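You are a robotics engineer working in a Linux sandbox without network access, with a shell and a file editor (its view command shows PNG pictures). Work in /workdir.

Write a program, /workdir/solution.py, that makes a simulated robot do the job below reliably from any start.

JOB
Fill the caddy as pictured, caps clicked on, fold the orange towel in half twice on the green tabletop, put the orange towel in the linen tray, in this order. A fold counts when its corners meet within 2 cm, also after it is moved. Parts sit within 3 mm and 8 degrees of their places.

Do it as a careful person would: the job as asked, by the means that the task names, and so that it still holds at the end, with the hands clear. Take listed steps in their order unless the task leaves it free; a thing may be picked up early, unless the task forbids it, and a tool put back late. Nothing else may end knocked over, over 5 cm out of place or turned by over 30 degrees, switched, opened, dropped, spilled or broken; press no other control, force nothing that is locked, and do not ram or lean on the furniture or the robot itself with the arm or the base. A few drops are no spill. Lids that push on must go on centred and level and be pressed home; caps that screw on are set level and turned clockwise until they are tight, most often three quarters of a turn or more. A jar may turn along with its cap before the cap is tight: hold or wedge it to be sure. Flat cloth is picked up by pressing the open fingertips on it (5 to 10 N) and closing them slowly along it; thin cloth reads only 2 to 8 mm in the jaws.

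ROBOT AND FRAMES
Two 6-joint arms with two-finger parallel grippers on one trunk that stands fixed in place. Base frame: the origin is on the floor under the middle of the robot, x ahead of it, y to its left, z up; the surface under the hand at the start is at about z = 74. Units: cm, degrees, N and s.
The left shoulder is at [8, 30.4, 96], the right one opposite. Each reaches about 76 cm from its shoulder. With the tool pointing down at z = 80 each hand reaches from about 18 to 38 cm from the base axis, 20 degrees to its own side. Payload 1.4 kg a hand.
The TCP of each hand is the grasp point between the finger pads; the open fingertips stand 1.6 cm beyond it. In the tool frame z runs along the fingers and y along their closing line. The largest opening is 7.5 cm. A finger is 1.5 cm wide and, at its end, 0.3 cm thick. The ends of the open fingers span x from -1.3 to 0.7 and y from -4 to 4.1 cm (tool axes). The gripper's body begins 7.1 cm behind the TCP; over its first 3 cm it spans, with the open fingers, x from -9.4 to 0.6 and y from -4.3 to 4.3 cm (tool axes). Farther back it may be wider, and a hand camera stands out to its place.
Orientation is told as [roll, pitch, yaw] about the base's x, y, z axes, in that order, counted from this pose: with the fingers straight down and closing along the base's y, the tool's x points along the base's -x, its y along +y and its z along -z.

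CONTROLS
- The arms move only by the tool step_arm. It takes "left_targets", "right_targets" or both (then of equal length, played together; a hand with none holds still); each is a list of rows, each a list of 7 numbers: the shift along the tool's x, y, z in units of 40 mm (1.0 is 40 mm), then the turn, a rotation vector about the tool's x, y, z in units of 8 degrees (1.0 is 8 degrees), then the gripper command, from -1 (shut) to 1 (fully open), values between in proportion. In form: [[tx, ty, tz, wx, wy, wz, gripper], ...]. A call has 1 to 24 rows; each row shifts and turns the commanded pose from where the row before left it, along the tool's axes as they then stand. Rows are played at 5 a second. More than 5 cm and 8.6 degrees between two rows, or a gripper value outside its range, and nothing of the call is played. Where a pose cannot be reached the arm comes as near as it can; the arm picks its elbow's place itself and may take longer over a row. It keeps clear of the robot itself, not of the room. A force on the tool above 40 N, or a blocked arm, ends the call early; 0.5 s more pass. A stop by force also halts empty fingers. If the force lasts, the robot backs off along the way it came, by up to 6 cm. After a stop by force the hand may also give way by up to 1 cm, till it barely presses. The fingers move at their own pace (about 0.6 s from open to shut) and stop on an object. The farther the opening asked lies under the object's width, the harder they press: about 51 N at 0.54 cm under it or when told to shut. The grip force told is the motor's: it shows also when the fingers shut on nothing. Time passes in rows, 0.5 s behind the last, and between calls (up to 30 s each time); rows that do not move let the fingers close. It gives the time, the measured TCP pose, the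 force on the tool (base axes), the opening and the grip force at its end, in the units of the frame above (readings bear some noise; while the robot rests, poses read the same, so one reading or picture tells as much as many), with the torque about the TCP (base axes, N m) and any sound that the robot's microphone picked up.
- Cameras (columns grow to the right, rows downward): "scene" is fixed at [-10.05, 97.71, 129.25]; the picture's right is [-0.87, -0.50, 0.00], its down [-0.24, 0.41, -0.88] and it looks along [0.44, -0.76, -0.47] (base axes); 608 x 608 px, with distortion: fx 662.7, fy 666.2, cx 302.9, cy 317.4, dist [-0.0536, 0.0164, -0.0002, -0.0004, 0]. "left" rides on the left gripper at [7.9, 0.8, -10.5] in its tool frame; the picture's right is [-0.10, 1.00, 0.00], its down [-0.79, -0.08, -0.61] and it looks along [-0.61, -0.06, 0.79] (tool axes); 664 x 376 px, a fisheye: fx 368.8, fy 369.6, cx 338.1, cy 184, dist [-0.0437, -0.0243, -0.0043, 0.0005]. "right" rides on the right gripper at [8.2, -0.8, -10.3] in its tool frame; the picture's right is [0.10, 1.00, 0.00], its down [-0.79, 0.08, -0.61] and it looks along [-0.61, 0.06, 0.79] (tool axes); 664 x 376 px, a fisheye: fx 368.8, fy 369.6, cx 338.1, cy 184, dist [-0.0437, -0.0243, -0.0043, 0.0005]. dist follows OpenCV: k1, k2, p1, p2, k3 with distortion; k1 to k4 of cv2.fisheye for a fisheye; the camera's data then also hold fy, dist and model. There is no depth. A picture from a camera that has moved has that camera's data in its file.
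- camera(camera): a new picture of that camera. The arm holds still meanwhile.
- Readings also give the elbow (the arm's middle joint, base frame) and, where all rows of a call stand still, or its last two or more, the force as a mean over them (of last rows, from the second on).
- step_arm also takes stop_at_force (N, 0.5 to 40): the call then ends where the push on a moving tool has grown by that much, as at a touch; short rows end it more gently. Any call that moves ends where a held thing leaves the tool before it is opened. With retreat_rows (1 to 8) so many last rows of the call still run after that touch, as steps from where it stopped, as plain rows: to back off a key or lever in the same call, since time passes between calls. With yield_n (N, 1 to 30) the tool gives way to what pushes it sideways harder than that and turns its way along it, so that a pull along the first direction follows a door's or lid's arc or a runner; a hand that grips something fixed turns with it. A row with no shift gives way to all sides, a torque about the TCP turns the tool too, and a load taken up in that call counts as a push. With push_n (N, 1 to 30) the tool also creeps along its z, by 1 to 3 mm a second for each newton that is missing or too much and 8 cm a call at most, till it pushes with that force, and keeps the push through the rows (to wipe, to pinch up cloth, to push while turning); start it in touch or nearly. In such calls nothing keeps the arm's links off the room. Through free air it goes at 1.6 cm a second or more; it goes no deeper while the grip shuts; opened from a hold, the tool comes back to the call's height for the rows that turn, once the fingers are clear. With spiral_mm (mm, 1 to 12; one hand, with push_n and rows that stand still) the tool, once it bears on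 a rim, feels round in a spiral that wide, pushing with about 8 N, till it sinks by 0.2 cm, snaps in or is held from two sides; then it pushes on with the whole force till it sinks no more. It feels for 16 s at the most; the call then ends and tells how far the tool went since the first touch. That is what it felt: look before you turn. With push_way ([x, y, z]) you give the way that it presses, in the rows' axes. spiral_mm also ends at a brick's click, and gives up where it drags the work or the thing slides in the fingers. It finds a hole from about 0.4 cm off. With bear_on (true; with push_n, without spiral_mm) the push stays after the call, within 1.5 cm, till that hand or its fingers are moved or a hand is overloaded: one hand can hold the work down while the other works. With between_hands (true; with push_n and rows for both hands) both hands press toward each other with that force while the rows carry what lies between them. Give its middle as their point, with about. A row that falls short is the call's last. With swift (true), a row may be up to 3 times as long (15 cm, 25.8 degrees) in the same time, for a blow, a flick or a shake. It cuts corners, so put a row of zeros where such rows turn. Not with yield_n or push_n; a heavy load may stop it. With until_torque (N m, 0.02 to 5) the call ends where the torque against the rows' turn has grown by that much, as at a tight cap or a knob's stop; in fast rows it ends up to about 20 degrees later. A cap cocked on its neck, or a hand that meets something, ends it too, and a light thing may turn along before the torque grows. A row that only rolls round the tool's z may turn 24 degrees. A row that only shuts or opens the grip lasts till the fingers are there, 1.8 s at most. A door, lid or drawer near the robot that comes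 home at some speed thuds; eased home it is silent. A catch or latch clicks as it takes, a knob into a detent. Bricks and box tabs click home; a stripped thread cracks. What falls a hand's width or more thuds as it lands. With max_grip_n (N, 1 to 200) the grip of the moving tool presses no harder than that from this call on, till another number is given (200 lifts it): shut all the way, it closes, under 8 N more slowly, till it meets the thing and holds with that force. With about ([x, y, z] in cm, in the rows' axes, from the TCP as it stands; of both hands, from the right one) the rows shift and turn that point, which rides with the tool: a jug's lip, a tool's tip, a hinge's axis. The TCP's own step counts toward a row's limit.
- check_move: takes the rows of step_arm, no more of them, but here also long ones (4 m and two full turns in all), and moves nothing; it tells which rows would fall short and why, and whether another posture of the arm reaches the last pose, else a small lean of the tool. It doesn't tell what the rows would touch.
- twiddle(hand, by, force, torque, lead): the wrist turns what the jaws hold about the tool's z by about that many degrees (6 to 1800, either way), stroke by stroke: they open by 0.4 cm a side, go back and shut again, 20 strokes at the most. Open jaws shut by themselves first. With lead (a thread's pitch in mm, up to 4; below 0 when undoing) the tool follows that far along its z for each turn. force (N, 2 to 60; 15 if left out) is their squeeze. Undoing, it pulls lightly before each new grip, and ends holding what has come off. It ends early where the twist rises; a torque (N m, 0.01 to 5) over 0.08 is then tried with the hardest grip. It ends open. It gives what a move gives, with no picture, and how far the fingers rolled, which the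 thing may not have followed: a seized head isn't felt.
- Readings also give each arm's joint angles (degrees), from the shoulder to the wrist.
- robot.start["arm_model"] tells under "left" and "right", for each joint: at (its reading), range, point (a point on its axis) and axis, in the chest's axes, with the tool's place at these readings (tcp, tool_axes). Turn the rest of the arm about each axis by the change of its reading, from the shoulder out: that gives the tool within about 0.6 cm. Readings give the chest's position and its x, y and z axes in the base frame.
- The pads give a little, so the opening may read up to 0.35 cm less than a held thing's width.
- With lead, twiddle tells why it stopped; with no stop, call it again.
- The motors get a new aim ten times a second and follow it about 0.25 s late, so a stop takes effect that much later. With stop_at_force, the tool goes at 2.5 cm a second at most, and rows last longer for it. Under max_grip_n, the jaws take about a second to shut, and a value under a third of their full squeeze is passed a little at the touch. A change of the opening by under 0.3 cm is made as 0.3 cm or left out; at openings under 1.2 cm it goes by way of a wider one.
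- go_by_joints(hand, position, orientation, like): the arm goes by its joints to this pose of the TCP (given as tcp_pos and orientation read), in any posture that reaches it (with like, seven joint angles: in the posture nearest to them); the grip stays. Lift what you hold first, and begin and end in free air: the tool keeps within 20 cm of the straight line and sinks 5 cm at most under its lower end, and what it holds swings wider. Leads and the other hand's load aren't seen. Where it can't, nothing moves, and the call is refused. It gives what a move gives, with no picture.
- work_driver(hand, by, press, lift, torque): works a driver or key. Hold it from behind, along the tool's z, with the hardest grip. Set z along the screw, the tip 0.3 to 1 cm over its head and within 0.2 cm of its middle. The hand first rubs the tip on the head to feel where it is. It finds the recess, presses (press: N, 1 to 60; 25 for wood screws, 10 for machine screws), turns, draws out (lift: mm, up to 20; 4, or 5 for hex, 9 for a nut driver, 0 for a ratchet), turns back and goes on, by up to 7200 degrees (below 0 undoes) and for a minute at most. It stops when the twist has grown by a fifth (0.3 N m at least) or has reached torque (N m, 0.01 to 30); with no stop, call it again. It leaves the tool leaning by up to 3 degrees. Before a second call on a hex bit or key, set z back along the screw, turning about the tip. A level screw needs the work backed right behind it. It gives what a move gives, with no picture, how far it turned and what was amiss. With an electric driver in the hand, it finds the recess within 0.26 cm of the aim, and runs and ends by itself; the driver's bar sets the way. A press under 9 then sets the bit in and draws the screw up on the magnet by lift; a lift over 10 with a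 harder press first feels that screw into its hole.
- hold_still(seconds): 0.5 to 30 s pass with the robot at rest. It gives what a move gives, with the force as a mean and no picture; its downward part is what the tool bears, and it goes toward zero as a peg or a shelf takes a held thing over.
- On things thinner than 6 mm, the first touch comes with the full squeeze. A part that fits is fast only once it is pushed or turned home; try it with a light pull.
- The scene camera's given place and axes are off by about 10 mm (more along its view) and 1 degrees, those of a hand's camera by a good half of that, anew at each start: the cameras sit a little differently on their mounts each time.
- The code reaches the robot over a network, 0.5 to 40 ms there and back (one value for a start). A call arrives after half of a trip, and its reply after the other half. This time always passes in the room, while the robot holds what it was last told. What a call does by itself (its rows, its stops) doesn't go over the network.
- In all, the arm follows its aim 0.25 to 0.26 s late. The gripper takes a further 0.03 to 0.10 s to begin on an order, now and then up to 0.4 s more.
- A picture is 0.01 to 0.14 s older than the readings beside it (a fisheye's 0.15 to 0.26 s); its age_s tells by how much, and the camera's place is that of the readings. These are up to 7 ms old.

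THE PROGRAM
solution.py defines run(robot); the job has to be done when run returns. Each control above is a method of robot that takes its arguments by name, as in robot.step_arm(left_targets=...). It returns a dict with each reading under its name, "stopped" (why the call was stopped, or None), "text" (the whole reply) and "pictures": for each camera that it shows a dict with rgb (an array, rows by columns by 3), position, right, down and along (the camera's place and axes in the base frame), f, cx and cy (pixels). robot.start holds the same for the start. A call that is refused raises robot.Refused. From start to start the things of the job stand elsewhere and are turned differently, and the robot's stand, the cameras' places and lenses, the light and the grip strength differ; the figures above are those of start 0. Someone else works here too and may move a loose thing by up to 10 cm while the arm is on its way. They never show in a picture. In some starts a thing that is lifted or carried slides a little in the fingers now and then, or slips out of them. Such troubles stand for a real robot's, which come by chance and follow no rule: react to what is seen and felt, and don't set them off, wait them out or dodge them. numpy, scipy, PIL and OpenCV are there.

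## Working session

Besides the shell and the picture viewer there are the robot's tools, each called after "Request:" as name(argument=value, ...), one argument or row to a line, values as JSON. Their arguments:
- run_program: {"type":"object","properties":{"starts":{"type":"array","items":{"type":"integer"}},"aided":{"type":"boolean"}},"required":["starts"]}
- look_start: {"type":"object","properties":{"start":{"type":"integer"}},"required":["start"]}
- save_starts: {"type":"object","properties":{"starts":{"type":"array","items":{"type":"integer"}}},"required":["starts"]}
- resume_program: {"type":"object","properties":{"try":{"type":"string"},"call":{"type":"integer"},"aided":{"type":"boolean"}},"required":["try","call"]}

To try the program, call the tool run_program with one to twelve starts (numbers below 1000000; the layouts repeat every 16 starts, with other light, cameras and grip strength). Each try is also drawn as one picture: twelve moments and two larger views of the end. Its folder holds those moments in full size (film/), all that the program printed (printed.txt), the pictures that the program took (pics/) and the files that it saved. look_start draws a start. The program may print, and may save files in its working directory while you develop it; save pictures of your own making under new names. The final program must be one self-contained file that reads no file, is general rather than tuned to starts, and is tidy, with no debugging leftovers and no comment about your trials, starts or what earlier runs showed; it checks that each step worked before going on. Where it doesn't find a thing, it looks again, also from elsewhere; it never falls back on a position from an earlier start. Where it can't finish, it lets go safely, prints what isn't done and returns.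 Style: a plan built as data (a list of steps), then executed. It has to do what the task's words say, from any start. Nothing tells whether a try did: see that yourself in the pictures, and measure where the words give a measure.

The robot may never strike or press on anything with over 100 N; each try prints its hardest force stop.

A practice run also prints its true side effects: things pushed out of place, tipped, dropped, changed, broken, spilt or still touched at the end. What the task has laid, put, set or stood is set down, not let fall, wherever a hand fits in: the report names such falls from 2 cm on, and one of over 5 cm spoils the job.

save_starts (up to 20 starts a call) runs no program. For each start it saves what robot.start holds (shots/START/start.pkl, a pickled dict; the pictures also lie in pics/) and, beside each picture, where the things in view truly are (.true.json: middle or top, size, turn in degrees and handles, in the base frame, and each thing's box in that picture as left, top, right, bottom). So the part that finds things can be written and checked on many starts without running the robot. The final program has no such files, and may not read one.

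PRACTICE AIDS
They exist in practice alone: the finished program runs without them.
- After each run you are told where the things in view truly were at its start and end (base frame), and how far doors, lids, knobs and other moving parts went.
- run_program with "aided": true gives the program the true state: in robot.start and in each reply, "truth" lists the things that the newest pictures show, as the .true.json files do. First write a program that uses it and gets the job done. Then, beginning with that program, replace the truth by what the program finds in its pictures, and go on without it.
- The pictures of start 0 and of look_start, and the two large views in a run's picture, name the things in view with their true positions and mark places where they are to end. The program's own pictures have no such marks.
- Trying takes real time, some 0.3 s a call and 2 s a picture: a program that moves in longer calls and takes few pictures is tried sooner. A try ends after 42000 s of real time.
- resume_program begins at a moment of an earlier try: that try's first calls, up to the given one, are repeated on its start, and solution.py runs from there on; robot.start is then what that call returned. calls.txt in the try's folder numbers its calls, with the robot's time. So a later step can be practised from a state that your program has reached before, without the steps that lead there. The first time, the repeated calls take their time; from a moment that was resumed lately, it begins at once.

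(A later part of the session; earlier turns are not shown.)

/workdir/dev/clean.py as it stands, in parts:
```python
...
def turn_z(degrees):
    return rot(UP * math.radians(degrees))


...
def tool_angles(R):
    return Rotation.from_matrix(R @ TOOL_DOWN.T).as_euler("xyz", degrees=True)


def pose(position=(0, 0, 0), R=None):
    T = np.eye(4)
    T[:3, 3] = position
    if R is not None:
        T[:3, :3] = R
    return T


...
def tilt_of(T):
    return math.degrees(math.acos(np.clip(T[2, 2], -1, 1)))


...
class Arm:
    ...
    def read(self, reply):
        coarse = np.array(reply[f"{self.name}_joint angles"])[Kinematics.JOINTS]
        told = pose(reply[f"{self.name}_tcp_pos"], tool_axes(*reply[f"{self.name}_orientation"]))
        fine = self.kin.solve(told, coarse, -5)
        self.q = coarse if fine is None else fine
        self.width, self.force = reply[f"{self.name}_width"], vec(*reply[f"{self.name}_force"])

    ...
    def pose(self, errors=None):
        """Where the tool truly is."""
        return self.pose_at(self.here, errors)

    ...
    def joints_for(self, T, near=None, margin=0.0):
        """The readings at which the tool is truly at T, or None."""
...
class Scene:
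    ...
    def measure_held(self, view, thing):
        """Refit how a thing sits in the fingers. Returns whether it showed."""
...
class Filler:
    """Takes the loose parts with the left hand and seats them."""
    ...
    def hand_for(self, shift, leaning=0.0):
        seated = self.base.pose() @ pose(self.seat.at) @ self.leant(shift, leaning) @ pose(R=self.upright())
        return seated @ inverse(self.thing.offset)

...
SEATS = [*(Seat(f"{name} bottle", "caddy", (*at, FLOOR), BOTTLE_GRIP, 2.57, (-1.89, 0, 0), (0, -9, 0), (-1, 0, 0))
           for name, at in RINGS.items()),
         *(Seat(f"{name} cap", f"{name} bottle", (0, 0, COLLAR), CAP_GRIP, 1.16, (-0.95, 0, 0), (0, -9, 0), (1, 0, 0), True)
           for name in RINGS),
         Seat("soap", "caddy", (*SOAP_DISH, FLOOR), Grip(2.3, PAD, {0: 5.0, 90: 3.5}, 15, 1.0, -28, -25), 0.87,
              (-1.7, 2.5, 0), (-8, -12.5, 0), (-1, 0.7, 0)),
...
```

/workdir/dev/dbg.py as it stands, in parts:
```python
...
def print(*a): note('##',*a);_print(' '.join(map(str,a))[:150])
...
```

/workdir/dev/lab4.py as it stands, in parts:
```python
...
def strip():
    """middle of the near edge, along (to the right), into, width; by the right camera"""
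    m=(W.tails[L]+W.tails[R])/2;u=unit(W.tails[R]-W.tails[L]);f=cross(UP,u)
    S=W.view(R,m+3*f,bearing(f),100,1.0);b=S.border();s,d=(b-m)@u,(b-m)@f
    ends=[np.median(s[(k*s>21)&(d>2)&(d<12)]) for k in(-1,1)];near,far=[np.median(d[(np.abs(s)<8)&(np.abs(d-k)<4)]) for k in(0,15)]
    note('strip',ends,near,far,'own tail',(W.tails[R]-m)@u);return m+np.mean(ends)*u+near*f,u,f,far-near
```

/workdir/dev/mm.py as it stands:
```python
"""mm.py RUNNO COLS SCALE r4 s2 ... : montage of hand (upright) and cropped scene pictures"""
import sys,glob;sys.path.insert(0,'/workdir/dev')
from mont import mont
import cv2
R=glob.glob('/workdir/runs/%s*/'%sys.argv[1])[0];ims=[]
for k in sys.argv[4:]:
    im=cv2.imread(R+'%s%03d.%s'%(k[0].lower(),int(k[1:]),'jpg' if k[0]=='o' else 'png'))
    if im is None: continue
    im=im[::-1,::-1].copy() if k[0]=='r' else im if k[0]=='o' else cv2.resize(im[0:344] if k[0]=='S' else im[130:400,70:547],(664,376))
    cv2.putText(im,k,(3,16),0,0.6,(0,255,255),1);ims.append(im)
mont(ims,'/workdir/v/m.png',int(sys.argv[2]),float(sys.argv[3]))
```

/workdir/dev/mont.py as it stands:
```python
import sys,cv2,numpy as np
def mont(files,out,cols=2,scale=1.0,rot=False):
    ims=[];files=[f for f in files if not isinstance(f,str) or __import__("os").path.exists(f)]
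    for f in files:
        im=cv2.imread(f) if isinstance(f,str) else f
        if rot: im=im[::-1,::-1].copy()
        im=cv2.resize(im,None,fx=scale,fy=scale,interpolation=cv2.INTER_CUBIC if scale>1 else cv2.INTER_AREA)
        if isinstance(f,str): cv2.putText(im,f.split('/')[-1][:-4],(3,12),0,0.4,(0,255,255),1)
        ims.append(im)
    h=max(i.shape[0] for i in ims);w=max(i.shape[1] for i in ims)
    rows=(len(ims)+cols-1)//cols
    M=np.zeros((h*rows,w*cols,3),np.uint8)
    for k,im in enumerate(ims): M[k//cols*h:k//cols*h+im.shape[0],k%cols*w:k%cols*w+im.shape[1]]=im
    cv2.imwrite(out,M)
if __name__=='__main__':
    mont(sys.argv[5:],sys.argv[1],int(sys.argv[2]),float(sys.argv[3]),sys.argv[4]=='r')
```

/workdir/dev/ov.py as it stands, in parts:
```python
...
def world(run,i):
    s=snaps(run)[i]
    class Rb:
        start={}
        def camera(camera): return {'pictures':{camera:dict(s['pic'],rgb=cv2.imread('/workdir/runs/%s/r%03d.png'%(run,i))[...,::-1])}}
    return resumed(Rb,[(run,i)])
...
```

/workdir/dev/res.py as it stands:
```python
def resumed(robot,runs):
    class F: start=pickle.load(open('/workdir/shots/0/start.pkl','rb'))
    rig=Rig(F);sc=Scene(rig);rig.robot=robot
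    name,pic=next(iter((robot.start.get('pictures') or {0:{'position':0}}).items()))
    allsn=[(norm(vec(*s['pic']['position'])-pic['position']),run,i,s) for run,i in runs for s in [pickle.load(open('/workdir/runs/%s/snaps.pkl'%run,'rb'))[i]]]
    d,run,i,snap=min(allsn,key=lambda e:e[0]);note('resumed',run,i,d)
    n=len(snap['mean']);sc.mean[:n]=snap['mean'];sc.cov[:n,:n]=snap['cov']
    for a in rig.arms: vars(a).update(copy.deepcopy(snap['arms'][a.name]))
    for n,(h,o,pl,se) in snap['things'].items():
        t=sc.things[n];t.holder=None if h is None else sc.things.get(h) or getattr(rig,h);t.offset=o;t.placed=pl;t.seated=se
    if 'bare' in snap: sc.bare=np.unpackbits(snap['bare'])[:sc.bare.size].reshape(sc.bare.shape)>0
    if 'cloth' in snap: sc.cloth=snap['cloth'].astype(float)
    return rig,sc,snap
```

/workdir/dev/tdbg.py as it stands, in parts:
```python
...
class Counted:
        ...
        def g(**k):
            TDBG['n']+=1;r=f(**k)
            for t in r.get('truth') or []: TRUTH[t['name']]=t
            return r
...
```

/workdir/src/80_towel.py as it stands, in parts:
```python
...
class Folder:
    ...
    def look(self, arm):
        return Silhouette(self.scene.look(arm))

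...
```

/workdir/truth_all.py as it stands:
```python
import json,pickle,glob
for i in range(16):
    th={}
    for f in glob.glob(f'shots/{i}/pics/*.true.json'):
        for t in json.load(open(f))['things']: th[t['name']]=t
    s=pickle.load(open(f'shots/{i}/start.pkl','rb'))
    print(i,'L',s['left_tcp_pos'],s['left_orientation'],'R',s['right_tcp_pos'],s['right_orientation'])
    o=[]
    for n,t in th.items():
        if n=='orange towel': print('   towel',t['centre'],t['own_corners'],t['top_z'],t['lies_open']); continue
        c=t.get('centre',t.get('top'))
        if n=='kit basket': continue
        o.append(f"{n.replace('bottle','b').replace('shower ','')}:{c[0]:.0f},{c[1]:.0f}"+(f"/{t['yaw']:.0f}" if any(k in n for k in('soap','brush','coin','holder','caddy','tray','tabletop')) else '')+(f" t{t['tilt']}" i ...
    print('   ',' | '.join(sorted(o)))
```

```bash
cd /workdir && sed -n 186,228p runs/093_start89/calls.txt | cut -c1-200; grep -n "brush" runs/093_start89/printed.txt | head -20; cat dev/dbg.py | head -60
```

```text
186 289.9 s step_arm
187 289.9 s camera
188 291.7 s step_arm
189 291.7 s camera
190 295.0 s step_arm
191 296.6 s step_arm
192 296.6 s camera
193 301.6 s step_arm
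194 301.7 s camera
195 303.1 s step_arm
196 304.6 s step_arm
197 306.4 s step_arm
198 311.4 s step_arm
199 311.4 s camera
200 315.5 s step_arm
201 315.6 s camera
202 317.3 s step_arm
203 317.3 s camera
204 320.9 s step_arm
205 322.4 s step_arm
206 322.4 s camera
207 325.6 s step_arm
208 325.7 s camera
209 328.1 s step_arm
210 329.6 s step_arm
211 331.4 s step_arm
212 334.4 s step_arm
213 334.5 s camera
214 338.2 s step_arm
215 338.2 s camera
216 340.0 s step_arm
217 340.0 s camera
218 341.2 s step_arm
219 342.2 s step_arm
220 343.3 s step_arm
221 346.9 s step_arm
222 348.4 s step_arm
223 348.5 s camera
224 353.5 s step_arm
225 353.5 s camera
226 354.9 s step_arm
227 356.5 s step_arm
228 358.2 s step_arm
2:brush: the left hand cannot reach [58.7 25.2 83.6]
3:brush: the left hand cannot reach [58.7 25.1 88.1]
4:brush: the left hand cannot reach [58.7 26.4 81.9]
5:brush: the left hand cannot reach [58.6 25.1 83.3]
6:brush: the left hand cannot reach [58.7 25.2 85.9]
import time,pickle
np.set_printoptions(suppress=True,linewidth=250,precision=2)
NAMES={'caddy':'shower caddy','blue bottle':'shampoo bottle','green bottle':'shower gel bottle','pink bottle':'conditioner bottle','mug':'tooth mug','blue cap':'blue bottle cap','green cap':'green bottle cap','pink cap':'pink bottle cap','soap':'guest soap','brush':'small nail brush','coin holder':'token holder','coin':'shower coin'}
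TRUTH={};SNAPS=[];KEYS=set()
_print=print;LOG=open('log.txt','w')
def note(*a): _print('  [%d]'%(len(SNAPS)-1),*a,file=LOG,flush=True)
def print(*a): note('##',*a);_print(' '.join(map(str,a))[:150])
def snapshot(sc):
    return dict(bare=np.packbits(sc.bare),cloth=sc.cloth.astype(np.float16),mean=sc.mean.copy(),cov=sc.cov.copy(),arms={a.name:{k:copy.deepcopy(v) for k,v in vars(a).items() if k not in('errors','index','kin')} for a in sc.rig.arms},
        things={n:(t.holder.name if t.holder else None,t.offset,t.placed,t.seated) for n,t in sc.things.items()})
_look=Scene.look
def _look2(self,arm):
    rb=self.rig.robot;snap=snapshot(self);snap['arm']=arm.name
    class P:
        def camera(s,camera):
            p=rb.camera(camera=camera);snap['truth']=p.get('truth',[]);snap['pic']={k:v for k,v in p['pictures'][camera].items() if k!='rgb'};return p
    self.rig.robot=P()
    try: v=_look(self,arm)
    finally: self.rig.robot=rb
    for t in snap['truth']: TRUTH[t['name']]=t
    v.number=len(SNAPS);SNAPS.append(snap);cv2.imwrite('r%03d.png'%v.number,v.rgb[...,::-1].astype(np.uint8));return v
Scene.look=_look2
_update=Scene.update
def _update2(self,view,wanted=None):
    seen=_update(self,view,wanted)
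    im=np.ascontiguousarray(view.rgb[...,::-1].astype(np.uint8))
    for t in self.things.values():
        if t.found:
            for x in outline(view,t.shape,t.pose(),self.around(view,t))[1]: cv2.circle(im,tuple(np.rint(x*16).astype(int)),10,(0,0,255) if t in seen else (255,255,0),-1,cv2.LINE_AA,4)
    cv2.imwrite('o%03d.jpg'%view.number,im[::-1,::-1])
    return seen
Scene.update=_update2
_take=Rig.take
def _take2(self,reply):
    new=[k for k in reply if not k.startswith(('left','right','chest')) and k not in('stopped','text','t','pictures','truth','stops so far')]
    if new: note('REPLY t',reply.get('t'),{k:reply[k] for k in new})
    _take(self,reply)
Rig.take=_take2
def tru(n): return np.array(TRUTH[NAMES[n]]['centre']) if NAMES[n] in TRUTH else np.zeros(3)
def dump(): pickle.dump(SNAPS,open('snaps.pkl','wb'))
```

```bash
cd /workdir && cat > dev/p1.py <<'E'
exec(open('/workdir/dev/ov.py').read())
rig,sc,snap=world('093_start89',77)
arm=rig.left
print(arm.q,arm.pose()[:3,3],tool_angles(arm.pose()[:3,:3]))
F=Filler(rig,sc);F.seat=[s for s in SEATS if s.thing=='brush'][0];F.thing=sc.things['brush'];F.base=sc.caddy
print(F.thing.holder,F.thing.offset)
v=sc.look(arm);print(sc.measure_held(v,F.thing));print(F.thing.offset, tilt_of(F.thing.pose()))
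for up in (0,180):
    F.upright=lambda:turn_z(up)
    T=F.hand_for((0,0,3.87));print(T[:3,3],tool_angles(T[:3,:3]),arm.joints_for(T))
E
python3 dev/p1.py; python3 dev/mm.py 093_start89 3 0.8 o66 o67 o72 o76 o77 o92
```

```text
[18.44 67.52 40.96 50.38 97.64 -3.07] [61.39 13.41 80.48] [  7.6  -24.96 -21.66]
<__main__.Arm object at 0x7f40b77df8c0> [[-0.    0.91 -0.42  0.87]
 [ 1.    0.    0.   -0.  ]
 [ 0.   -0.42 -0.91  3.21]
 [ 0.    0.    0.    1.  ]]
True
[[ 0.    0.9  -0.43  0.86]
 [ 1.   -0.   -0.    0.03]
 [-0.   -0.43 -0.9   3.14]
 [ 0.    0.    0.    1.  ]] 6.998902295050584
[58.66 26.39 81.88] [ -0.1  -25.75 -90.53] None
[58.69 25.21 81.88] [ -0.1  -25.75  89.47] None
```

View /workdir/v/m.png

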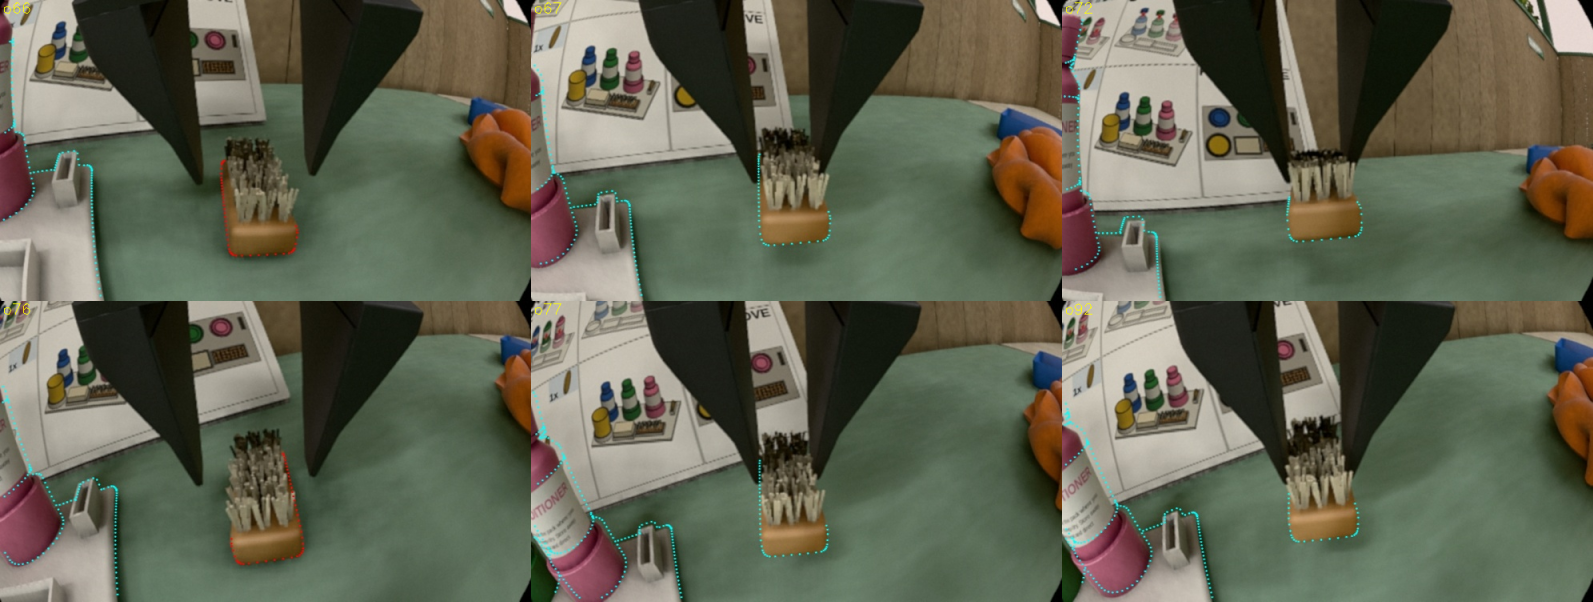

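```bash
cd /workdir && for r in 086_start67 089_start76 089_start78 092_start81 092_start83 093_start94; do echo == $r; awk '/STEP find the towel/{exit} 1' runs/$r/log.txt | grep -B2 -A2 "ASTRAY" | cut -c1-330; done
```

```text
== 086_start67
  [96 c286] check [ 0.02  0.12 -0.02] 0.8 [ 1. -0. -0.] False
  [96 c286] STEP seat the brush
  [98 c290] ASTRAY ["left hand out of reach, approached as far as the arm can: row 2 (row 2: the arm would meet the robot's body; short by 0.4 cm and 0.0 degrees)"] [array([-0.87,  2.42,  1.79, -4.96,  0.57, -0.58])]
  [98 c290] ## brush: the arm did not follow
  [101 c301] took 2.29 [2.95 1.52 2.32] [  0.3   29.75 -54.1 ] [  0.    30.   -90.02] [ 0.21 -0.1  -0.17]
== 089_start76
  [10 c31] STEP seat the green bottle
  [11 c33] ## green bottle: it does not show where it was
  [11 c33] ASTRAY ["left hand out of reach, approached as far as the arm can: row 4 (row 4: the arm would meet the robot's body; short by 0.2 cm and 6.0 degrees)"] [array([ -4.85,   3.97,  -2.32,  -1.1 , -11.16, -72.38])]
  [11 c33] ## green bottle: the arm did not follow
  [11 c33] ASTRAY ["left hand out of reach, approached as far as the arm can: row 1 (row 1: the arm would meet the robot's body; short by 0.3 cm and 6.0 degrees)"] [array([ -5.11,   3.93,  -2.35,  -0.39, -11.84, -77.65])]
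  [11 c33] ## green bottle: the arm did not follow
  [14 c46] took 3.64 [2.1  1.36 0.47] [ 0.1  -9.74 58.95] [  0.   -10.    -0.08] [-0.2  -0.05 -0.05]
== 089_start78
  [3 c12] ## blue bottle: it does not show where it was
  [4 c15] ## blue bottle: it does not show where it was
  [6 c20] ASTRAY ["left hand out of reach, approached as far as the arm can: row 6 (row 6: the arm would meet the robot's body; short by 0.5 cm and 0.0 degrees)"] [array([-0.31,  1.13,  1.17, -2.05, -0.43,  0.29])]
  [6 c20] ## blue bottle: the arm did not follow
  [9 c30] took 3.65 [2.42 3.28 0.23] [  0.29   0.51 -41.41] [ 0.    0.   10.09] [-0.22 -0.16 -0.24]
== 092_start81
  [26 c78] check [-0.16 -0.    0.25] 1.0 [ 1.   -0.    0.02] False
  [26 c78] STEP seat the blue cap
  [27 c80] ASTRAY ["left hand out of reach, approached as far as the arm can: row 8 (row 8: the arm would meet the robot's body; short by 1.5 cm and 0.0 degrees)"] [array([-0.15,  3.69,  1.79, -5.02,  0.12, -0.12])]
  [27 c80] ## blue cap: the arm did not follow
  [30 c90] took 2.59 [1.57 2.91 0.99] [ -0.54   5.01 -52.03] [ -0.     5.   -79.99] [-0.13  0.15 -0.23]
== 092_start83
  [71 c214] peck [0. 0. 0.] seen [-0.07  0.12  0.67] 0.4 [-9.6  0.9  7.3]
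  [71 c214] ## soap: it does not go in
  [72 c217] ASTRAY ["left hand out of reach, approached as far as the arm can: row 7 (row 7: the arm would meet the robot's body; short by 0.4 cm and 0.0 degrees)"] [array([-0.03,  2.14,  1.79, -4.75, -0.49, -0.14])]
  [72 c217] ## soap: the arm did not follow
  [75 c227] took 3.43 [3.56 0.73 2.07] [ -9.61 -29.95  99.63] [ -8.   -30.    89.63] [-0.05  0.35  0.09]
--
  [80 c243] check [ 0.11  0.04 -0.08] 0.8 [ 1.   -0.01  0.01] False
  [80 c243] STEP seat the brush
  [82 c247] ASTRAY ["left hand out of reach, approached as far as the arm can: row 3 (row 3: the arm would meet the robot's body; short by 0.7 cm and 0.0 degrees)"] [array([ 0.19,  2.13,  0.5 , -2.32, -0.43,  0.31])]
  [82 c247] ## brush: the arm did not follow
  [85 c258] took 2.31 [2.95 1.52 2.33] [  0.54  30.05 -54.14] [  0.   30.  -90.4] [ 0.05 -0.07 -0.11]
== 093_start94
  [52 c159] check [-0.07 -0.    0.04] 0.9 [ 1.   -0.    0.01] True
  [52 c159] STEP seat the soap
  [54 c163] ASTRAY ["left hand out of reach, approached as far as the arm can: row 1 (row 1: the arm would meet the robot's body; short by 0.5 cm and 1.0 degrees)"] [array([ 0.75,  6.3 ,  2.19, -8.62,  1.05,  0.74])]
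  [54 c163] ## soap: the arm did not follow
  [56 c171] ASTRAY ["left hand out of reach, approached as far as the arm can: row 1 (row 1: the arm would meet the robot's body; short by 0.6 cm and 1.0 degrees)"] [array([ 0.78,  6.71,  1.58, -8.69,  1.1 ,  0.73])]
  [56 c171] ## soap: the arm did not follow
  [56 c171] ASTRAY ["left hand out of reach, approached as far as the arm can: row 6 (row 6: the arm would meet the robot's body; short by 0.3 cm and 5.0 degrees)"] [array([ -7.2 ,   2.79,  -2.7 ,   7.1 , -15.87, -64.57])]
  [56 c171] ## soap: the arm did not follow
  [56 c171] refused it found no way there; nothing moved
```

```bash
cd /workdir && awk '/STEP seat the soap/{f=1} /STEP seat the brush/{f=0} f' runs/093_start94/log.txt | cut -c1-200; awk '/STEP seat the soap/{f=1} /STEP seat the mug/{f=0} f' runs/092_start83/log.txt | cut -c1-200;  awk '/STEP seat the brush/{f=1} /STEP seat the mug/{f=0} f' runs/093_start93/log.txt | cut -c1-200; python3 truth_all.py 2>/dev/null | tail -9 | grep caddy
```

```text
  [52 c159] STEP seat the soap
  [54 c163] ASTRAY ["left hand out of reach, approached as far as the arm can: row 1 (row 1: the arm would meet the robot's body; short by 0.5 cm and 1.0 degrees)"] [array([ 0.75,  6.3 ,  2.19, -8.62,
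  [54 c163] ## soap: the arm did not follow
  [56 c171] ASTRAY ["left hand out of reach, approached as far as the arm can: row 1 (row 1: the arm would meet the robot's body; short by 0.6 cm and 1.0 degrees)"] [array([ 0.78,  6.71,  1.58, -8.69,
  [56 c171] ## soap: the arm did not follow
  [56 c171] ASTRAY ["left hand out of reach, approached as far as the arm can: row 6 (row 6: the arm would meet the robot's body; short by 0.3 cm and 5.0 degrees)"] [array([ -7.2 ,   2.79,  -2.7 ,   7
  [56 c171] ## soap: the arm did not follow
  [56 c171] refused it found no way there; nothing moved
  [59 c185] took 3.45 [2.66 0.68 2.41] [ -7.93  15.4  -31.63] [-8.  15.  89.8] [-0.1   0.05 -0.18]
  [63 c196] peck [0. 0. 0.] seen [-0.07  0.14  0.11] 0.2 [-5.  -1.3  2.9]
  [64 c200] check [-0.01  0.07  0.03] 0.4 [1. 0. 0.] False
  [52 c162] STEP seat the soap
  [55 c168] took 4.95 [1.9  0.4  1.69] [ -0.12 -15.05   2.27] [  0.   -15.    -0.07] [-0.27  0.09 -0.14]
  [59 c178] peck [0. 0. 0.] seen [0.24 0.18 1.01] 0.7 [-9.3  1.5  6.5]
  [61 c184] peck [ 0.  -0.1  0. ] seen [0.16 0.2  0.94] 0.9 [-8.4  1.   6.5]
  [63 c190] peck [0.  0.1 0. ] seen [0.01 0.15 0.86] 1.3 [-9.6  0.3  7.7]
  [65 c196] peck [0. 0. 0.] seen [0.2  0.23 0.93] 0.5 [-8.7  0.3  7.6]
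  [67 c202] peck [ 0.   -0.22  0.  ] seen [-0.    0.19  0.9 ] 0.8 [-8.8  2.2  7.7]
  [69 c208] peck [0.   0.22 0.  ] seen [0.   0.13 0.7 ] 1.5 [-9.2  1.   7.7]
  [71 c214] peck [0. 0. 0.] seen [-0.07  0.12  0.67] 0.4 [-9.6  0.9  7.3]
  [71 c214] ## soap: it does not go in
  [72 c217] ASTRAY ["left hand out of reach, approached as far as the arm can: row 7 (row 7: the arm would meet the robot's body; short by 0.4 cm and 0.0 degrees)"] [array([-0.03,  2.14,  1.79, -4.75,
  [72 c217] ## soap: the arm did not follow
  [75 c227] took 3.43 [3.56 0.73 2.07] [ -9.61 -29.95  99.63] [ -8.   -30.    89.63] [-0.05  0.35  0.09]
  [79 c239] peck [0. 0. 0.] seen [ 0.1  -0.09  0.32] 0.1 [-9.6  3.1  3.9]
  [80 c243] check [ 0.11  0.04 -0.08] 0.8 [ 1.   -0.01  0.01] False
  [80 c243] STEP seat the brush
  [82 c247] ASTRAY ["left hand out of reach, approached as far as the arm can: row 3 (row 3: the arm would meet the robot's body; short by 0.7 cm and 0.0 degrees)"] [array([ 0.19,  2.13,  0.5 , -2.32,
  [82 c247] ## brush: the arm did not follow
  [85 c258] took 2.31 [2.95 1.52 2.33] [  0.54  30.05 -54.14] [  0.   30.  -90.4] [ 0.05 -0.07 -0.11]
  [89 c269] peck [0. 0. 0.] seen [ 0.03 -0.02  0.07] 0.4 [-6.   3.1  2.4]
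  [90 c273] check [-0.  0. -0.] 0.0 [1. 0. 0.] False
  [59 c177] STEP seat the brush
  [60 c179] ## brush: it does not show where it was
  [61 c182] ## brush: it does not show where it was
  [64 c189] took 3.28 [7.03 0.23 1.69] [  0.03 -24.9  -62.15] [ -0.  -25.    0.3] [-0.17  0.13 -0.15]
  [64 c189] ## brush: the fingers missed it
  [67 c198] took 0.2 [4.83 0.6  1.8 ] [  7.81 -25.    27.91] [  8.   -25.   -89.69] [0.23 0.05 0.06]
  [67 c198] ## brush: the fingers missed it
  [68 c203] ## brush: it does not show where it was
  [72 c212] took 6.32 [1.11 0.23 1.54] [ -0.05 -24.93   6.85] [  0.   -25.     0.32] [-0.25  0.13 -0.04]
  [76 c222] peck [0. 0. 0.] seen [0.08 0.05 0.04] 0.6 [-2.   0.3  1.1]
  [77 c226] check [-0. -0. -0.] 0.0 [1. 0. 0.] False
    blue b cap:27,36 | caddy:55,36/-90 | coin:38,24/-57 t10 | conditioner b:37,51 | gel b:47,10 | green b cap:30,30 | green tabletop:57,-1/90 z74.0 | guest soap:37,33/-106 | linen tray:43,-33/-92 | pink b cap:34,45 | shampoo b:37,59 | small nail brush:45,52/-83 | token holder:38,25/-57 | tooth mug:36,10
    blue b cap:23,54 | caddy:45,36/-90 | coin:28,15/-54 t10 | conditioner b:28,46 | gel b:35,35 | green b cap:27,40 | green tabletop:47,-1/90 z74.0 | guest soap:26,34/-32 | leaflet:67,34 | pink b cap:35,26 | shampoo b:21,9 | small nail brush:27,24/-105 | token holder:28,15/-54 | tooth mug:43,57
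    blue b cap:29,12 | caddy:50,32/-90 | coin:37,20/-89 t10 | conditioner b:40,50 | gel b:27,47 | green b cap:52,3 | green tabletop:52,-6/90 z74.0 | guest soap:27,4/-59 | pink b cap:36,14 | shampoo b:39,38 | small nail brush:26,24/-86 | token holder:38,20/-89 | tooth mug:30,37
```

```bash
cd /workdir && for r in runs/08[6-9]_* runs/09[1-3]_*; do [ -f $r/log.txt ] || continue; n=${r##*start}; for t in soap brush; do echo "$((n%16)) $n $t: $(awk -v t="STEP seat the $t" 'index($0,t){f=1;next} /STEP/{f=0} f' $r/log.txt | python3 -c "
import sys,re
o=''
for l in sys.stdin:
    if ' took ' in l:
        b=[[float(x) for x in g.split()] for g in re.findall(r'\[([-\d\. ]+)\]',l)]
        o+=' T(w%s c%.1f r%d p%d y%d>%d)'%(l.split('took')[1].split()[0],b[0][2],round(b[2][0]),round(b[2][1]),round(b[1][2]),round(b[2][2]))
    elif ' peck ' in l: o+='p'
    elif '##' in l: o+=' !'+l.split(': ')[1][:9].strip()
print(o)")"; done; done | sort -n -s -k1,1 | sort -s -k3,3
```

```text
0 80 brush:  T(w6.32 c1.9 r0 p-25 y-59>-1)p
1 65 brush:  T(w2.34 c1.3 r-8 p-30 y32>90)p
1 81 brush:  T(w2.31 c1.3 r-8 p-30 y31>90)p
2 82 brush:  T(w6.3 c1.6 r0 p-25 y34>0)p
3 67 brush:  !the arm d T(w2.29 c2.3 r0 p30 y-54>-90)p
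3 83 brush:  !the arm d T(w2.31 c2.3 r0 p30 y-54>-90)p
4 68 brush:  T(w6.3 c1.4 r0 p-25 y29>0) !stopped i T(w2.3 c1.8 r-8 p-30 y-62>90)p
4 84 brush:  T(w6.32 c1.4 r0 p-25 y28>0)p
5 85 brush:  T(w2.3 c1.5 r-8 p-30 y-51>89)p
6 86 brush:  T(w2.31 c1.8 r-8 p-30 y-88>90)p
7 87 brush:  T(w2.35 c1.6 r-8 p-30 y-40>90) !the left T(w2.35 c1.9 r8 p-25 y-41>-90)p
8 72 brush:  T(w6.3 c1.4 r0 p-25 y17>0)p
8 88 brush:  T(w5.92 c1.4 r0 p-25 y17>0)p
9 73 brush:  T(w2.33 c1.4 r-8 p-30 y-21>90) !the left T(w2.13 c1.5 r-8 p-45 y-21>90) !the left T(w2.35 c1.6 r8 p-25 y-21>-90)ppppppp !it does n T(w2.31 c2.2 r-8 p-30 y-20>90) !the left T(w2.29 c2.3 r-8 p-45 y-20>90) !the left T(w2.33 c2.4 r8 p-25 y-21>-90)pp
9 89 brush:  T(w2.34 c1.4 r-8 p-30 y-21>90) !the left T(w2.27 c1.5 r-8 p-45 y-22>90) !the left T(w2.13 c1.6 r8 p-25 y-22>-90) !the left T(w2.34 c2.2 r-8 p-30 y-23>90) !the left T(w2.13 c2.4 r-8 p-45 y-23>90) !the left T(w2.34 c2.5 r8 p-25 y-24>-90)p
10 74 brush:  T(w2.34 c1.4 r-8 p-30 y10>91)p
10 90 brush:  T(w2.33 c1.4 r-8 p-30 y9>91)p
11 75 brush:  T(w6.31 c1.6 r0 p-25 y2>1)p
11 91 brush:  T(w6.32 c1.6 r0 p-25 y2>1)p
12 76 brush:  T(w2.38 c1.6 r-8 p-25 y-6>90)p
12 108 brush:  T(w2.21 c1.6 r-8 p-25 y-6>90)p
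13 93 brush:  !it does n !it does n T(w3.28 c1.7 r0 p-25 y-62>0) !the finge T(w0.2 c1.8 r8 p-25 y28>-90) !the finge !it does n T(w6.32 c1.5 r0 p-25 y7>0)p
14 78 brush:  T(w2.35 c1.8 r-8 p-30 y75>90)p
14 94 brush:  T(w2.32 c1.8 r-8 p-30 y75>90)p
15 79 brush:  T(w2.32 c1.9 r0 p-30 y-86>90)p
15 95 brush:  T(w2.33 c1.9 r0 p-30 y-87>90)p
0 80 soap:  T(w4.92 c0.9 r0 p-30 y0>-1) !stopped i T(w4.96 c1.8 r0 p-30 y-6>-1)p
1 65 soap:  T(w3.49 c2.3 r-8 p15 y6>90)p
1 81 soap:  T(w3.46 c2.3 r-8 p15 y6>90)p
2 82 soap:  T(w4.93 c1.3 r0 p-30 y-113>0)p
3 67 soap:  T(w4.96 c1.0 r0 p-15 y2>0)ppppppp !it does n T(w4.96 c1.8 r0 p-15 y2>0)ppppp
3 83 soap:  T(w4.95 c1.7 r0 p-15 y2>0)ppppppp !it does n !the arm d T(w3.43 c2.1 r-8 p-30 y100>90)p
4 68 soap:  T(w4.97 c0.8 r0 p-25 y-27>0)p
4 84 soap:  T(w4.96 c0.8 r0 p-25 y-28>0)p
5 85 soap:  !it does n T(w3.43 c1.4 r-8 p-30 y28>89)p
6 86 soap:  T(w3.44 c2.1 r-8 p-30 y-67>90)p
7 87 soap:  T(w4.95 c1.2 r0 p-25 y16>0)p
8 72 soap:  T(w4.95 c1.1 r0 p-30 y-48>0)p
8 88 soap:  T(w4.96 c1.1 r0 p-30 y-49>0)p
9 73 soap:  T(w4.93 c1.0 r0 p-30 y48>0)p
9 89 soap:  T(w4.93 c1.0 r0 p-30 y48>0)p
10 74 soap:  T(w4.92 c1.1 r0 p-30 y-53>1)p
10 90 soap:  T(w4.97 c1.1 r0 p-30 y-53>1)p
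11 75 soap:  T(w4.96 c1.0 r0 p-20 y31>1)ppppppp !it does n T(w4.96 c1.8 r0 p-20 y32>1)ppppppp !it does n T(w3.47 c2.0 r-8 p-30 y-58>91)p
11 91 soap:  T(w4.95 c1.7 r0 p-20 y31>1)ppppppp !it does n T(w3.47 c2.0 r-8 p-30 y-58>91)p
12 76 soap:  T(w4.91 c1.3 r0 p-25 y92>0)p
12 108 soap:  T(w4.95 c1.3 r0 p-25 y92>0)p
13 93 soap:  T(w4.91 c0.9 r0 p-30 y-16>0)p
14 78 soap:  T(w4.95 c1.2 r0 p-20 y58>0)ppppppp !it does n T(w4.92 c2.0 r0 p-20 y59>0)p
14 94 soap:  !the arm d !the arm d !the arm d T(w3.45 c2.4 r-8 p15 y-32>90)p
15 79 soap:  T(w3.44 c1.7 r-8 p-30 y-59>90)p
15 95 soap:  !it has be T(w3.47 c1.6 r-8 p-30 y-59>90) !stopped i T(w3.47 c1.8 r8 p-20 y-67>-90)p
```

```bash
cd /workdir && python3 dev/mm.py 093_start93 3 0.8 o60 o61 o62 o63 o64 o68; sed -n 1,310p src/30_vision.py
```

```text
# ---------------------------------------------------------------- pictures

OTHER, TABLE, BLUE, GREEN, PINK, ORANGE, YELLOW, WOOD, PALE, GREY, DARK, UNSEEN = range(12)


class View:
    """A picture with its lens, its pose in the base frame and a colour label for each pixel."""

    def __init__(self, picture):
        self.rgb = np.asarray(picture["rgb"], np.float32)
        self.height, self.width = self.rgb.shape[:2]
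        self.focal = vec(picture["f"], picture["fy"])
        self.centre = vec(picture["cx"], picture["cy"])
        self.dist = np.array(picture["dist"], float)
        self.fisheye = picture["model"] == "fisheye"
        self.pose = camera_pose(picture)
        self.labels = self.label_colours()

    def label_colours(self):
        """Colours are judged against the tabletop's, which takes out exposure and colour cast."""
        level = np.log(cv2.GaussianBlur(self.rgb, (0, 0), 0.7) + 8)
        red, blue, bright = level[..., 0] - level[..., 1], level[..., 2] - level[..., 1], level.max(axis=2)
        table = (red < -0.07) & (red > -0.45) & (blue < -0.03) & (blue > -0.45) & (bright > 4.2)
        usual = (-0.16, -0.21, 5.0)
        if table.sum() > 4000:
            usual = [np.median(channel[table]) for channel in (red, blue, bright)]
        red, blue, bright = red - usual[0], blue - usual[1], bright - usual[2]
        shade = np.minimum(bright, 0)
        labels = np.full(red.shape, OTHER, np.uint8)
        neutral = (red > 0.08) & (red < 0.42) & (blue > -0.16) & (blue < 0.42)
        labels[neutral] = GREY
        labels[neutral & (bright > -0.3)] = PALE
        labels[(bright < -0.55) & (red > -0.05) & (red < 0.5) & (blue > -0.25)] = DARK
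        labels[(red < 0.085) & (blue < 0.13) & (blue > -0.6)] = TABLE
        labels[(red > 0.15) & (blue < -0.2)] = WOOD
        labels[(bright < -1.05) | ((bright < -0.7) & (red > 0.085))] = DARK
        labels[(red > 0.1) & (red < 0.62) & (blue < -0.6 + 0.3 * shade)] = YELLOW
        labels[(red > 0.56 - 0.15 * shade) & (blue < 0.08)] = ORANGE
        labels[(red > 0.42 - 0.1 * shade) & (blue > 0.13)] = PINK
        labels[(red < 0.1) & (blue - 0.25 * red > 0.42)] = BLUE
        labels[(red < -0.1) & (blue < -0.1) & (red + blue < -0.42 + 0.65 * shade)] = GREEN
        self.creamy, self.ruddy = bright - 3 * blue, red
        return labels

    def copy(self):
        twin = copy.copy(self)
        twin.labels = self.labels.copy()
        return twin

    @property
    def eye(self):
        return self.pose[:3, 3]

    def project(self, points):
        """Pixels of base-frame points; those behind or far beside the camera land outside the picture."""
        local = (np.asarray(points, float) - self.eye) @ self.pose[:3, :3]
        radius = np.maximum(np.hypot(local[..., 0], local[..., 1]), 1e-9)
        angle = np.arctan2(radius, local[..., 2])
        k = self.dist
        if self.fisheye:
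            a = angle * angle
            spread = np.where(angle < 1.15, angle * (1 + a * (k[0] + a * (k[1] + a * (k[2] + a * k[3])))), 2 * angle)
        else:
            a = np.tan(np.minimum(angle, 1.0)) ** 2
            spread = np.sqrt(a) * (1 + a * (k[0] + a * k[1]))
        return self.centre + self.focal * local[..., :2] * (spread / radius)[..., None]

    def rays(self, pixels):
        flat = (np.asarray(pixels, float) - self.centre) / self.focal
        spread = np.maximum(np.linalg.norm(flat, axis=-1), 1e-9)
        k, guess = self.dist, spread
        for _ in range(12):
            a = guess * guess
            grown = 1 + a * (k[0] + a * (k[1] + (a * (k[2] + a * k[3]) if self.fisheye else 0)))
            guess = np.minimum(spread / grown, 1.25)
        angle = guess if self.fisheye else np.arctan(guess)
        local = np.concatenate([flat * (np.sin(angle) / spread)[..., None], np.cos(angle)[..., None]], axis=-1)
        return local @ self.pose[:3, :3].T

    def on_level(self, pixels, z):
        rays = self.rays(pixels)
        return self.eye + rays * ((z - self.eye[2]) / np.minimum(rays[..., 2], -1e-3))[..., None]

    def inside(self, pixels, border=0):
        u, v = pixels[..., 0], pixels[..., 1]
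        within_lens = np.linalg.norm((pixels - self.centre) / self.focal, axis=-1) < 0.93
        return (u >= border) & (v >= border) & (u <= self.width - 1 - border) & (v <= self.height - 1 - border) & within_lens

    def labels_at(self, pixels):
        u = np.clip(np.rint(pixels[..., 0]), 0, self.width - 1).astype(int)
        v = np.clip(np.rint(pixels[..., 1]), 0, self.height - 1).astype(int)
        return np.where(self.inside(pixels), self.labels[v, u], UNSEEN)

    def cover(self, shape, T, grow=0):
        """The pixels that a shape takes up."""
        mask = np.zeros((self.height, self.width), np.uint8)
        for piece in shape:
            pixels = self.project(apply(T, piece.points))
            if self.inside(pixels, -30).any():
                cv2.fillConvexPoly(mask, cv2.convexHull(np.rint(pixels).astype(np.int32)), 1)
        kernel = np.ones((2 * abs(grow) + 1,) * 2, np.uint8)
        return (cv2.dilate if grow > 0 else cv2.erode)(mask, kernel) > 0

    def facing(self, solids):
        """The pixels whose rays meet large solids that stand in the base frame."""
        grid = np.stack(np.meshgrid(np.arange(2, self.width, 4), np.arange(2, self.height, 4)), axis=-1)
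        met = np.any([np.isfinite(solid.entry(self.eye, self.rays(grid).reshape(-1, 3))) for solid in solids], axis=0)
        return cv2.resize(met.reshape(grid.shape[:2]).astype(np.uint8), (self.width, self.height)) > 0

    def showing(self, colours, labels=None):
        return (colours >> (self.labels if labels is None else labels).astype(int)) & 1 > 0

    def sample(self, image, pixels):
        pixels = pixels.astype(np.float32)
        return cv2.remap(image, pixels[..., 0], pixels[..., 1], cv2.INTER_LINEAR, borderMode=cv2.BORDER_REPLICATE)

    def find_edges(self, pixels, normals, colours, reach, against_dark):
        """Along each normal, how far off the nearest place lies where the wanted colour ends (nan: none)."""
        offsets = np.arange(-reach - 4, reach + 4.01, 0.5)
        lines = pixels[:, None] + offsets[None, :, None] * normals[:, None]
        labels = self.labels_at(lines)
        own = self.showing(colours[:, None], labels).astype(int)
        unknown = (labels == UNSEEN) | ((labels == DARK) & (own == 0) & (not against_dark))
        middle = np.arange(8, len(offsets) - 8)
        before = sum(own[:, middle - k] for k in (0, 1, 3, 5))
        after = sum(own[:, middle + k] | unknown[:, middle + k] for k in (3, 5, 7))
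        ends = (before == 4) & (own[:, middle + 1] == 0) & (after == 0)
        nearest = middle[np.argmin(np.where(ends, np.abs(offsets[middle]), 1e3), axis=1)]
        window = np.arange(-6, 7)
        profile = self.sample(self.rgb, lines)[np.arange(len(pixels))[:, None], nearest[:, None] + window]
        change = profile[:, -2:].mean(axis=1) - profile[:, :2].mean(axis=1)
        slope = np.einsum("nkc,nc->nk", profile[:, 2:] - profile[:, :-2], unit(change))
        weight = np.maximum(slope - 0.4 * slope.max(axis=1, keepdims=True), 0)
        found = offsets[nearest] + 0.5 * (weight @ window[1:-1]) / np.maximum(weight.sum(axis=1), 1e-6)
        found[~ends.any(axis=1) | (np.linalg.norm(change, axis=1) < 12)] = np.nan
        return found, ~unknown[:, len(offsets) // 2 + np.arange(-6, 7, 3)].any(axis=1)


# ---------------------------------------------------------------- shapes and their outlines

class Piece:
    """A convex solid whose outline shows in the given colours."""

    def __init__(self, corners, colours, spacing=0.3, is_round=False):
        self.corners, self.is_round = np.asarray(corners, float), is_round
        self.low, self.high = self.corners.min(axis=0), self.corners.max(axis=0)
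        self.colours = sum(1 << colour for colour in colours)
        hull = ConvexHull(self.corners)
        self.planes = np.unique(hull.equations.round(6), axis=0)
        self.middle = self.corners.mean(axis=0)
        self.radius = np.linalg.norm(self.corners - self.middle, axis=1).max()
        rows = []
        for face, (triangle, neighbours) in enumerate(zip(hull.simplices, hull.neighbors)):
            for k, other in enumerate(neighbours):
                first, second = hull.equations[face, :3], hull.equations[other, :3]
                if other > face and first @ second < 0.9999:
                    a, b = self.corners[np.delete(triangle, k)]
                    count = max(1, round(norm(b - a) / spacing))
                    rows += [(a + (b - a) * (i + 0.5) / count, unit(b - a), first, second) for i in range(count)]
        self.points, self.tangents, self.first, self.second = np.array(rows).transpose(1, 0, 2)

    def painted(self, *colours):
        piece = copy.copy(self)
        piece.colours = sum(1 << colour for colour in colours)
        return piece

    def moved(self, shift):
        piece = copy.copy(self)
        for name in ("corners", "points", "middle", "low", "high"):
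            setattr(piece, name, getattr(self, name) + shift)
        piece.planes = np.column_stack([self.planes[:, :3], self.planes[:, 3] - self.planes[:, :3] @ shift])
        return piece

    def entry(self, eye, rays):
        """Distance at which each ray enters the solid (inf: it misses), in the solid's frame."""
        gap = -(self.planes[:, :3] @ eye + self.planes[:, 3])
        rate = rays @ self.planes[:, :3].T
        reach = gap / np.where(np.abs(rate) < 1e-9, 1e-9, rate)
        enter = np.where(rate < 0, reach, -np.inf).max(axis=1)
        leave = np.where(rate >= 0, reach, np.inf).min(axis=1)
        return np.where((enter < leave) & (leave > 0), enter, np.inf)

    def gap(self, points):
        """Distance of points from the upright column that holds the solid (below 0: inside)."""
        aside, half = np.abs(points - (self.low + self.high) / 2)[:, :2], (self.high - self.low)[:2] / 2
        over = np.linalg.norm(aside, axis=1, keepdims=True) - half[0] if self.is_round else aside - half
        over = np.column_stack([over, points[:, 2] - self.high[2]])
        return np.linalg.norm(np.maximum(over, 0), axis=1) + np.minimum(over.max(axis=1), 0)


def turned(profile, colours, at=(0, 0), sides=36):
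    """A solid of revolution from (radius, height) pairs."""
    angles = np.arange(sides) * 2 * np.pi / sides
    corners = [(at[0] + r * math.cos(a), at[1] + r * math.sin(a), z) for r, z in profile for a in angles]
    return Piece(corners, colours, is_round=True)


def block(size, low, colours, at=(0, 0), rounding=0.0, spacing=0.3):
    signs = np.array([(x, y, z) for x in (-1, 1) for y in (-1, 1) for z in (-1, 1)], float)
    bulge = unit(np.array([(x, y, z) for x in range(3) for y in range(3) for z in range(3) if max(x, y, z) == 2], float))
    corners = (np.array(size) / 2 - rounding + rounding * (bulge if rounding else bulge[:1]))[None] * signs[:, None]
    return Piece(corners.reshape(-1, 3) + (at[0], at[1], low + size[2] / 2), colours, spacing)


def outline(view, shape, T, others=(), whole=False):
    """The visible outline of a shape at pose T: points, their pixels, outward normals and colours."""
    eye = apply(inverse(T), view.eye)
    solids = [(piece, T) for piece in shape] + [(piece, place) for pieces, place in others for piece in pieces]
    found = []
    for piece in shape:
        if not piece.colours:
            continue
        sight = piece.points - eye
        rim = (np.einsum("ij,ij->i", piece.first, sight) < 0) != (np.einsum("ij,ij->i", piece.second, sight) < 0)
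        out = unit(np.cross(piece.tangents[rim], sight[rim]))
        out *= np.sign(np.einsum("ij,ij->i", out, (piece.first + piece.second)[rim]))[:, None]
        points, out, along = apply(T, piece.points[rim]), out @ T[:3, :3].T, piece.tangents[rim] @ T[:3, :3].T
        depth = np.linalg.norm(points - view.eye, axis=1)
        rays = unit(points + out * (2.0 * depth / view.focal[0])[:, None] - view.eye)
        clear = np.ones(len(points), bool)
        for solid, place in solids:
            to_middle = apply(place, solid.middle) - view.eye
            near = np.linalg.norm(np.cross(rays, to_middle), axis=1) < solid.radius
            if solid is not piece and near.any():
                hit = solid.entry(apply(inverse(place), view.eye), rays[near] @ place[:3, :3])
                clear[near] &= np.isinf(hit) if solid.colours & piece.colours or not solid.colours else hit > depth[near] - 0.4
        found.append((points[clear], out[clear], along[clear], np.full(clear.sum(), piece.colours)))
    points, out, along, colours = (np.concatenate(column) for column in zip(*found))
    pixels = view.project(points)
    normals = unit(view.project(points + 0.01 * along) - pixels)[:, ::-1] * (1, -1)
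    normals *= np.sign(np.einsum("ij,ij->i", normals, view.project(points + 0.01 * out) - pixels))[:, None]
    shown = view.inside(pixels, 3) | whole
    return points[shown], pixels[shown], normals[shown], colours[shown]


class Fit:
    """A shape's pose as a picture shows it, with how much of the outline bears it out."""

    def __init__(self, T, information=None, matched=0, share=0.0):
        self.pose, self.matched, self.share = T, matched, share
        self.information = np.zeros((6, 6)) if information is None else information

    def good(self, matched=20, share=0.55):
        return self.matched >= matched and self.share >= share


def stiffness(shift, turn):
    """The weight of a prior from its spreads: cm along, and degrees about, the base's axes."""
    return np.diag(1 / np.r_[np.broadcast_to(shift, 3), np.radians(np.broadcast_to(turn, 3))] ** 2)


def fit_outline(view, shape, start, prior, others=(), reach=12, against_dark=False, centre=None):
    """Move a shape from its start pose until its outline lies on the picture's colour edges."""
    T, centre = start, start if centre is None else centre
    fit = Fit(start)
    for span in [reach, reach] + [s for s in (24, 12, 6, 6) if s < reach] + [3, 3]:
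        points, pixels, normals, colours = outline(view, shape, T, others)
        if len(points) < 6:
            return Fit(start)
        off, visible = view.find_edges(pixels, normals, colours, span, against_dark)
        seen = np.isfinite(off)
        if seen.sum() < 6:
            return Fit(start)
        points, pixels, normals, off = points[seen], pixels[seen], normals[seen], off[seen]
        rate = np.stack([np.einsum("ij,ij->i", view.project(points + 0.01 * axis) - pixels, normals) for axis in np.eye(3)], 1) / 0.01
        J = np.hstack([rate, np.cross(points - T[:3, 3], rate)])
        step, pull = np.zeros(6), prior @ difference(centre, T)
        for width in (span / 2, span / 3, span / 5, span / 5):
            weight = 1 / (1 + ((off - J @ step) / width) ** 2) ** 2 / max(width, 0.8) ** 2
            information = J.T @ (J * weight[:, None])
            step = np.linalg.solve(information + prior, J.T @ (weight * off) + pull)
        T = nudged(T, step)
        matched = int((np.abs(off - J @ step) < 1.3).sum())
        fit = Fit(T, information, matched, matched / max(matched, visible.sum(), 1))
    return fit


def on_table(x, y, yaw=0.0):
    return pose((x, y, TABLE_Z), turn_z(yaw))


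def search(view, shape, centre, reach, yaws, slack=0.3):
    """Places on the table, as x, y and yaw, where the picture shows a shape's outline, best first."""
    axis = np.arange(-reach, reach + 0.01, 1.3 * slack)
    grid = np.stack(np.meshgrid(axis + centre[0], axis + centre[1], [TABLE_Z]), axis=-1).reshape(-1, 3)
    key = shape[-1]
    away = cv2.distanceTransform((~view.showing(key.colours)).astype(np.uint8), cv2.DIST_L2, 3)
    pixels, scales = view.project(grid + key.middle), view.focal[0] / np.linalg.norm(grid - view.eye, axis=1)
    near = view.sample(away, pixels.reshape(len(axis), -1, 2)).ravel() < 0.35 * key.radius * scales
    seeds = near & view.inside(pixels) & (scales > 5)
    grid, scales = grid[seeds], scales[seeds]
    cells = np.unique(grid[:, :2] // 6, axis=0, return_inverse=True)[1].ravel()
    found = []
    for cell in np.unique(cells):
        places, scale = grid[cells == cell], scales[cells == cell].mean()
        middle = places.mean(axis=0)
        for yaw in yaws:
            points, _, normals, colours = outline(view, shape, pose(middle, turn_z(yaw)), whole=True)
            some = slice(None, None, 1 + len(points) // 48)
            pixels = view.project(points[some] + (places - middle)[:, None])
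            inner, outer = (view.labels_at(pixels + sign * max(slack * scale, 2.0) * normals[some]) for sign in (-1, 1))
            seen = (inner != UNSEEN) & (outer != UNSEEN)
            borne = seen & view.showing(colours[some], inner) & ~view.showing(colours[some], outer)
            scores = borne.sum(axis=1) / np.maximum(seen.sum(axis=1), 0.7 * seen.shape[1] + 1e-6)
            found.append((scores.max(), vec(*places[scores.argmax(), :2], yaw)))
    best = []
    for score, spot in sorted(found, key=lambda entry: -entry[0]):
        if score > 0.42 and all(norm((spot - other)[:2]) > 1.5 for other in best):
            best.append(spot)
    return best[:4]
```

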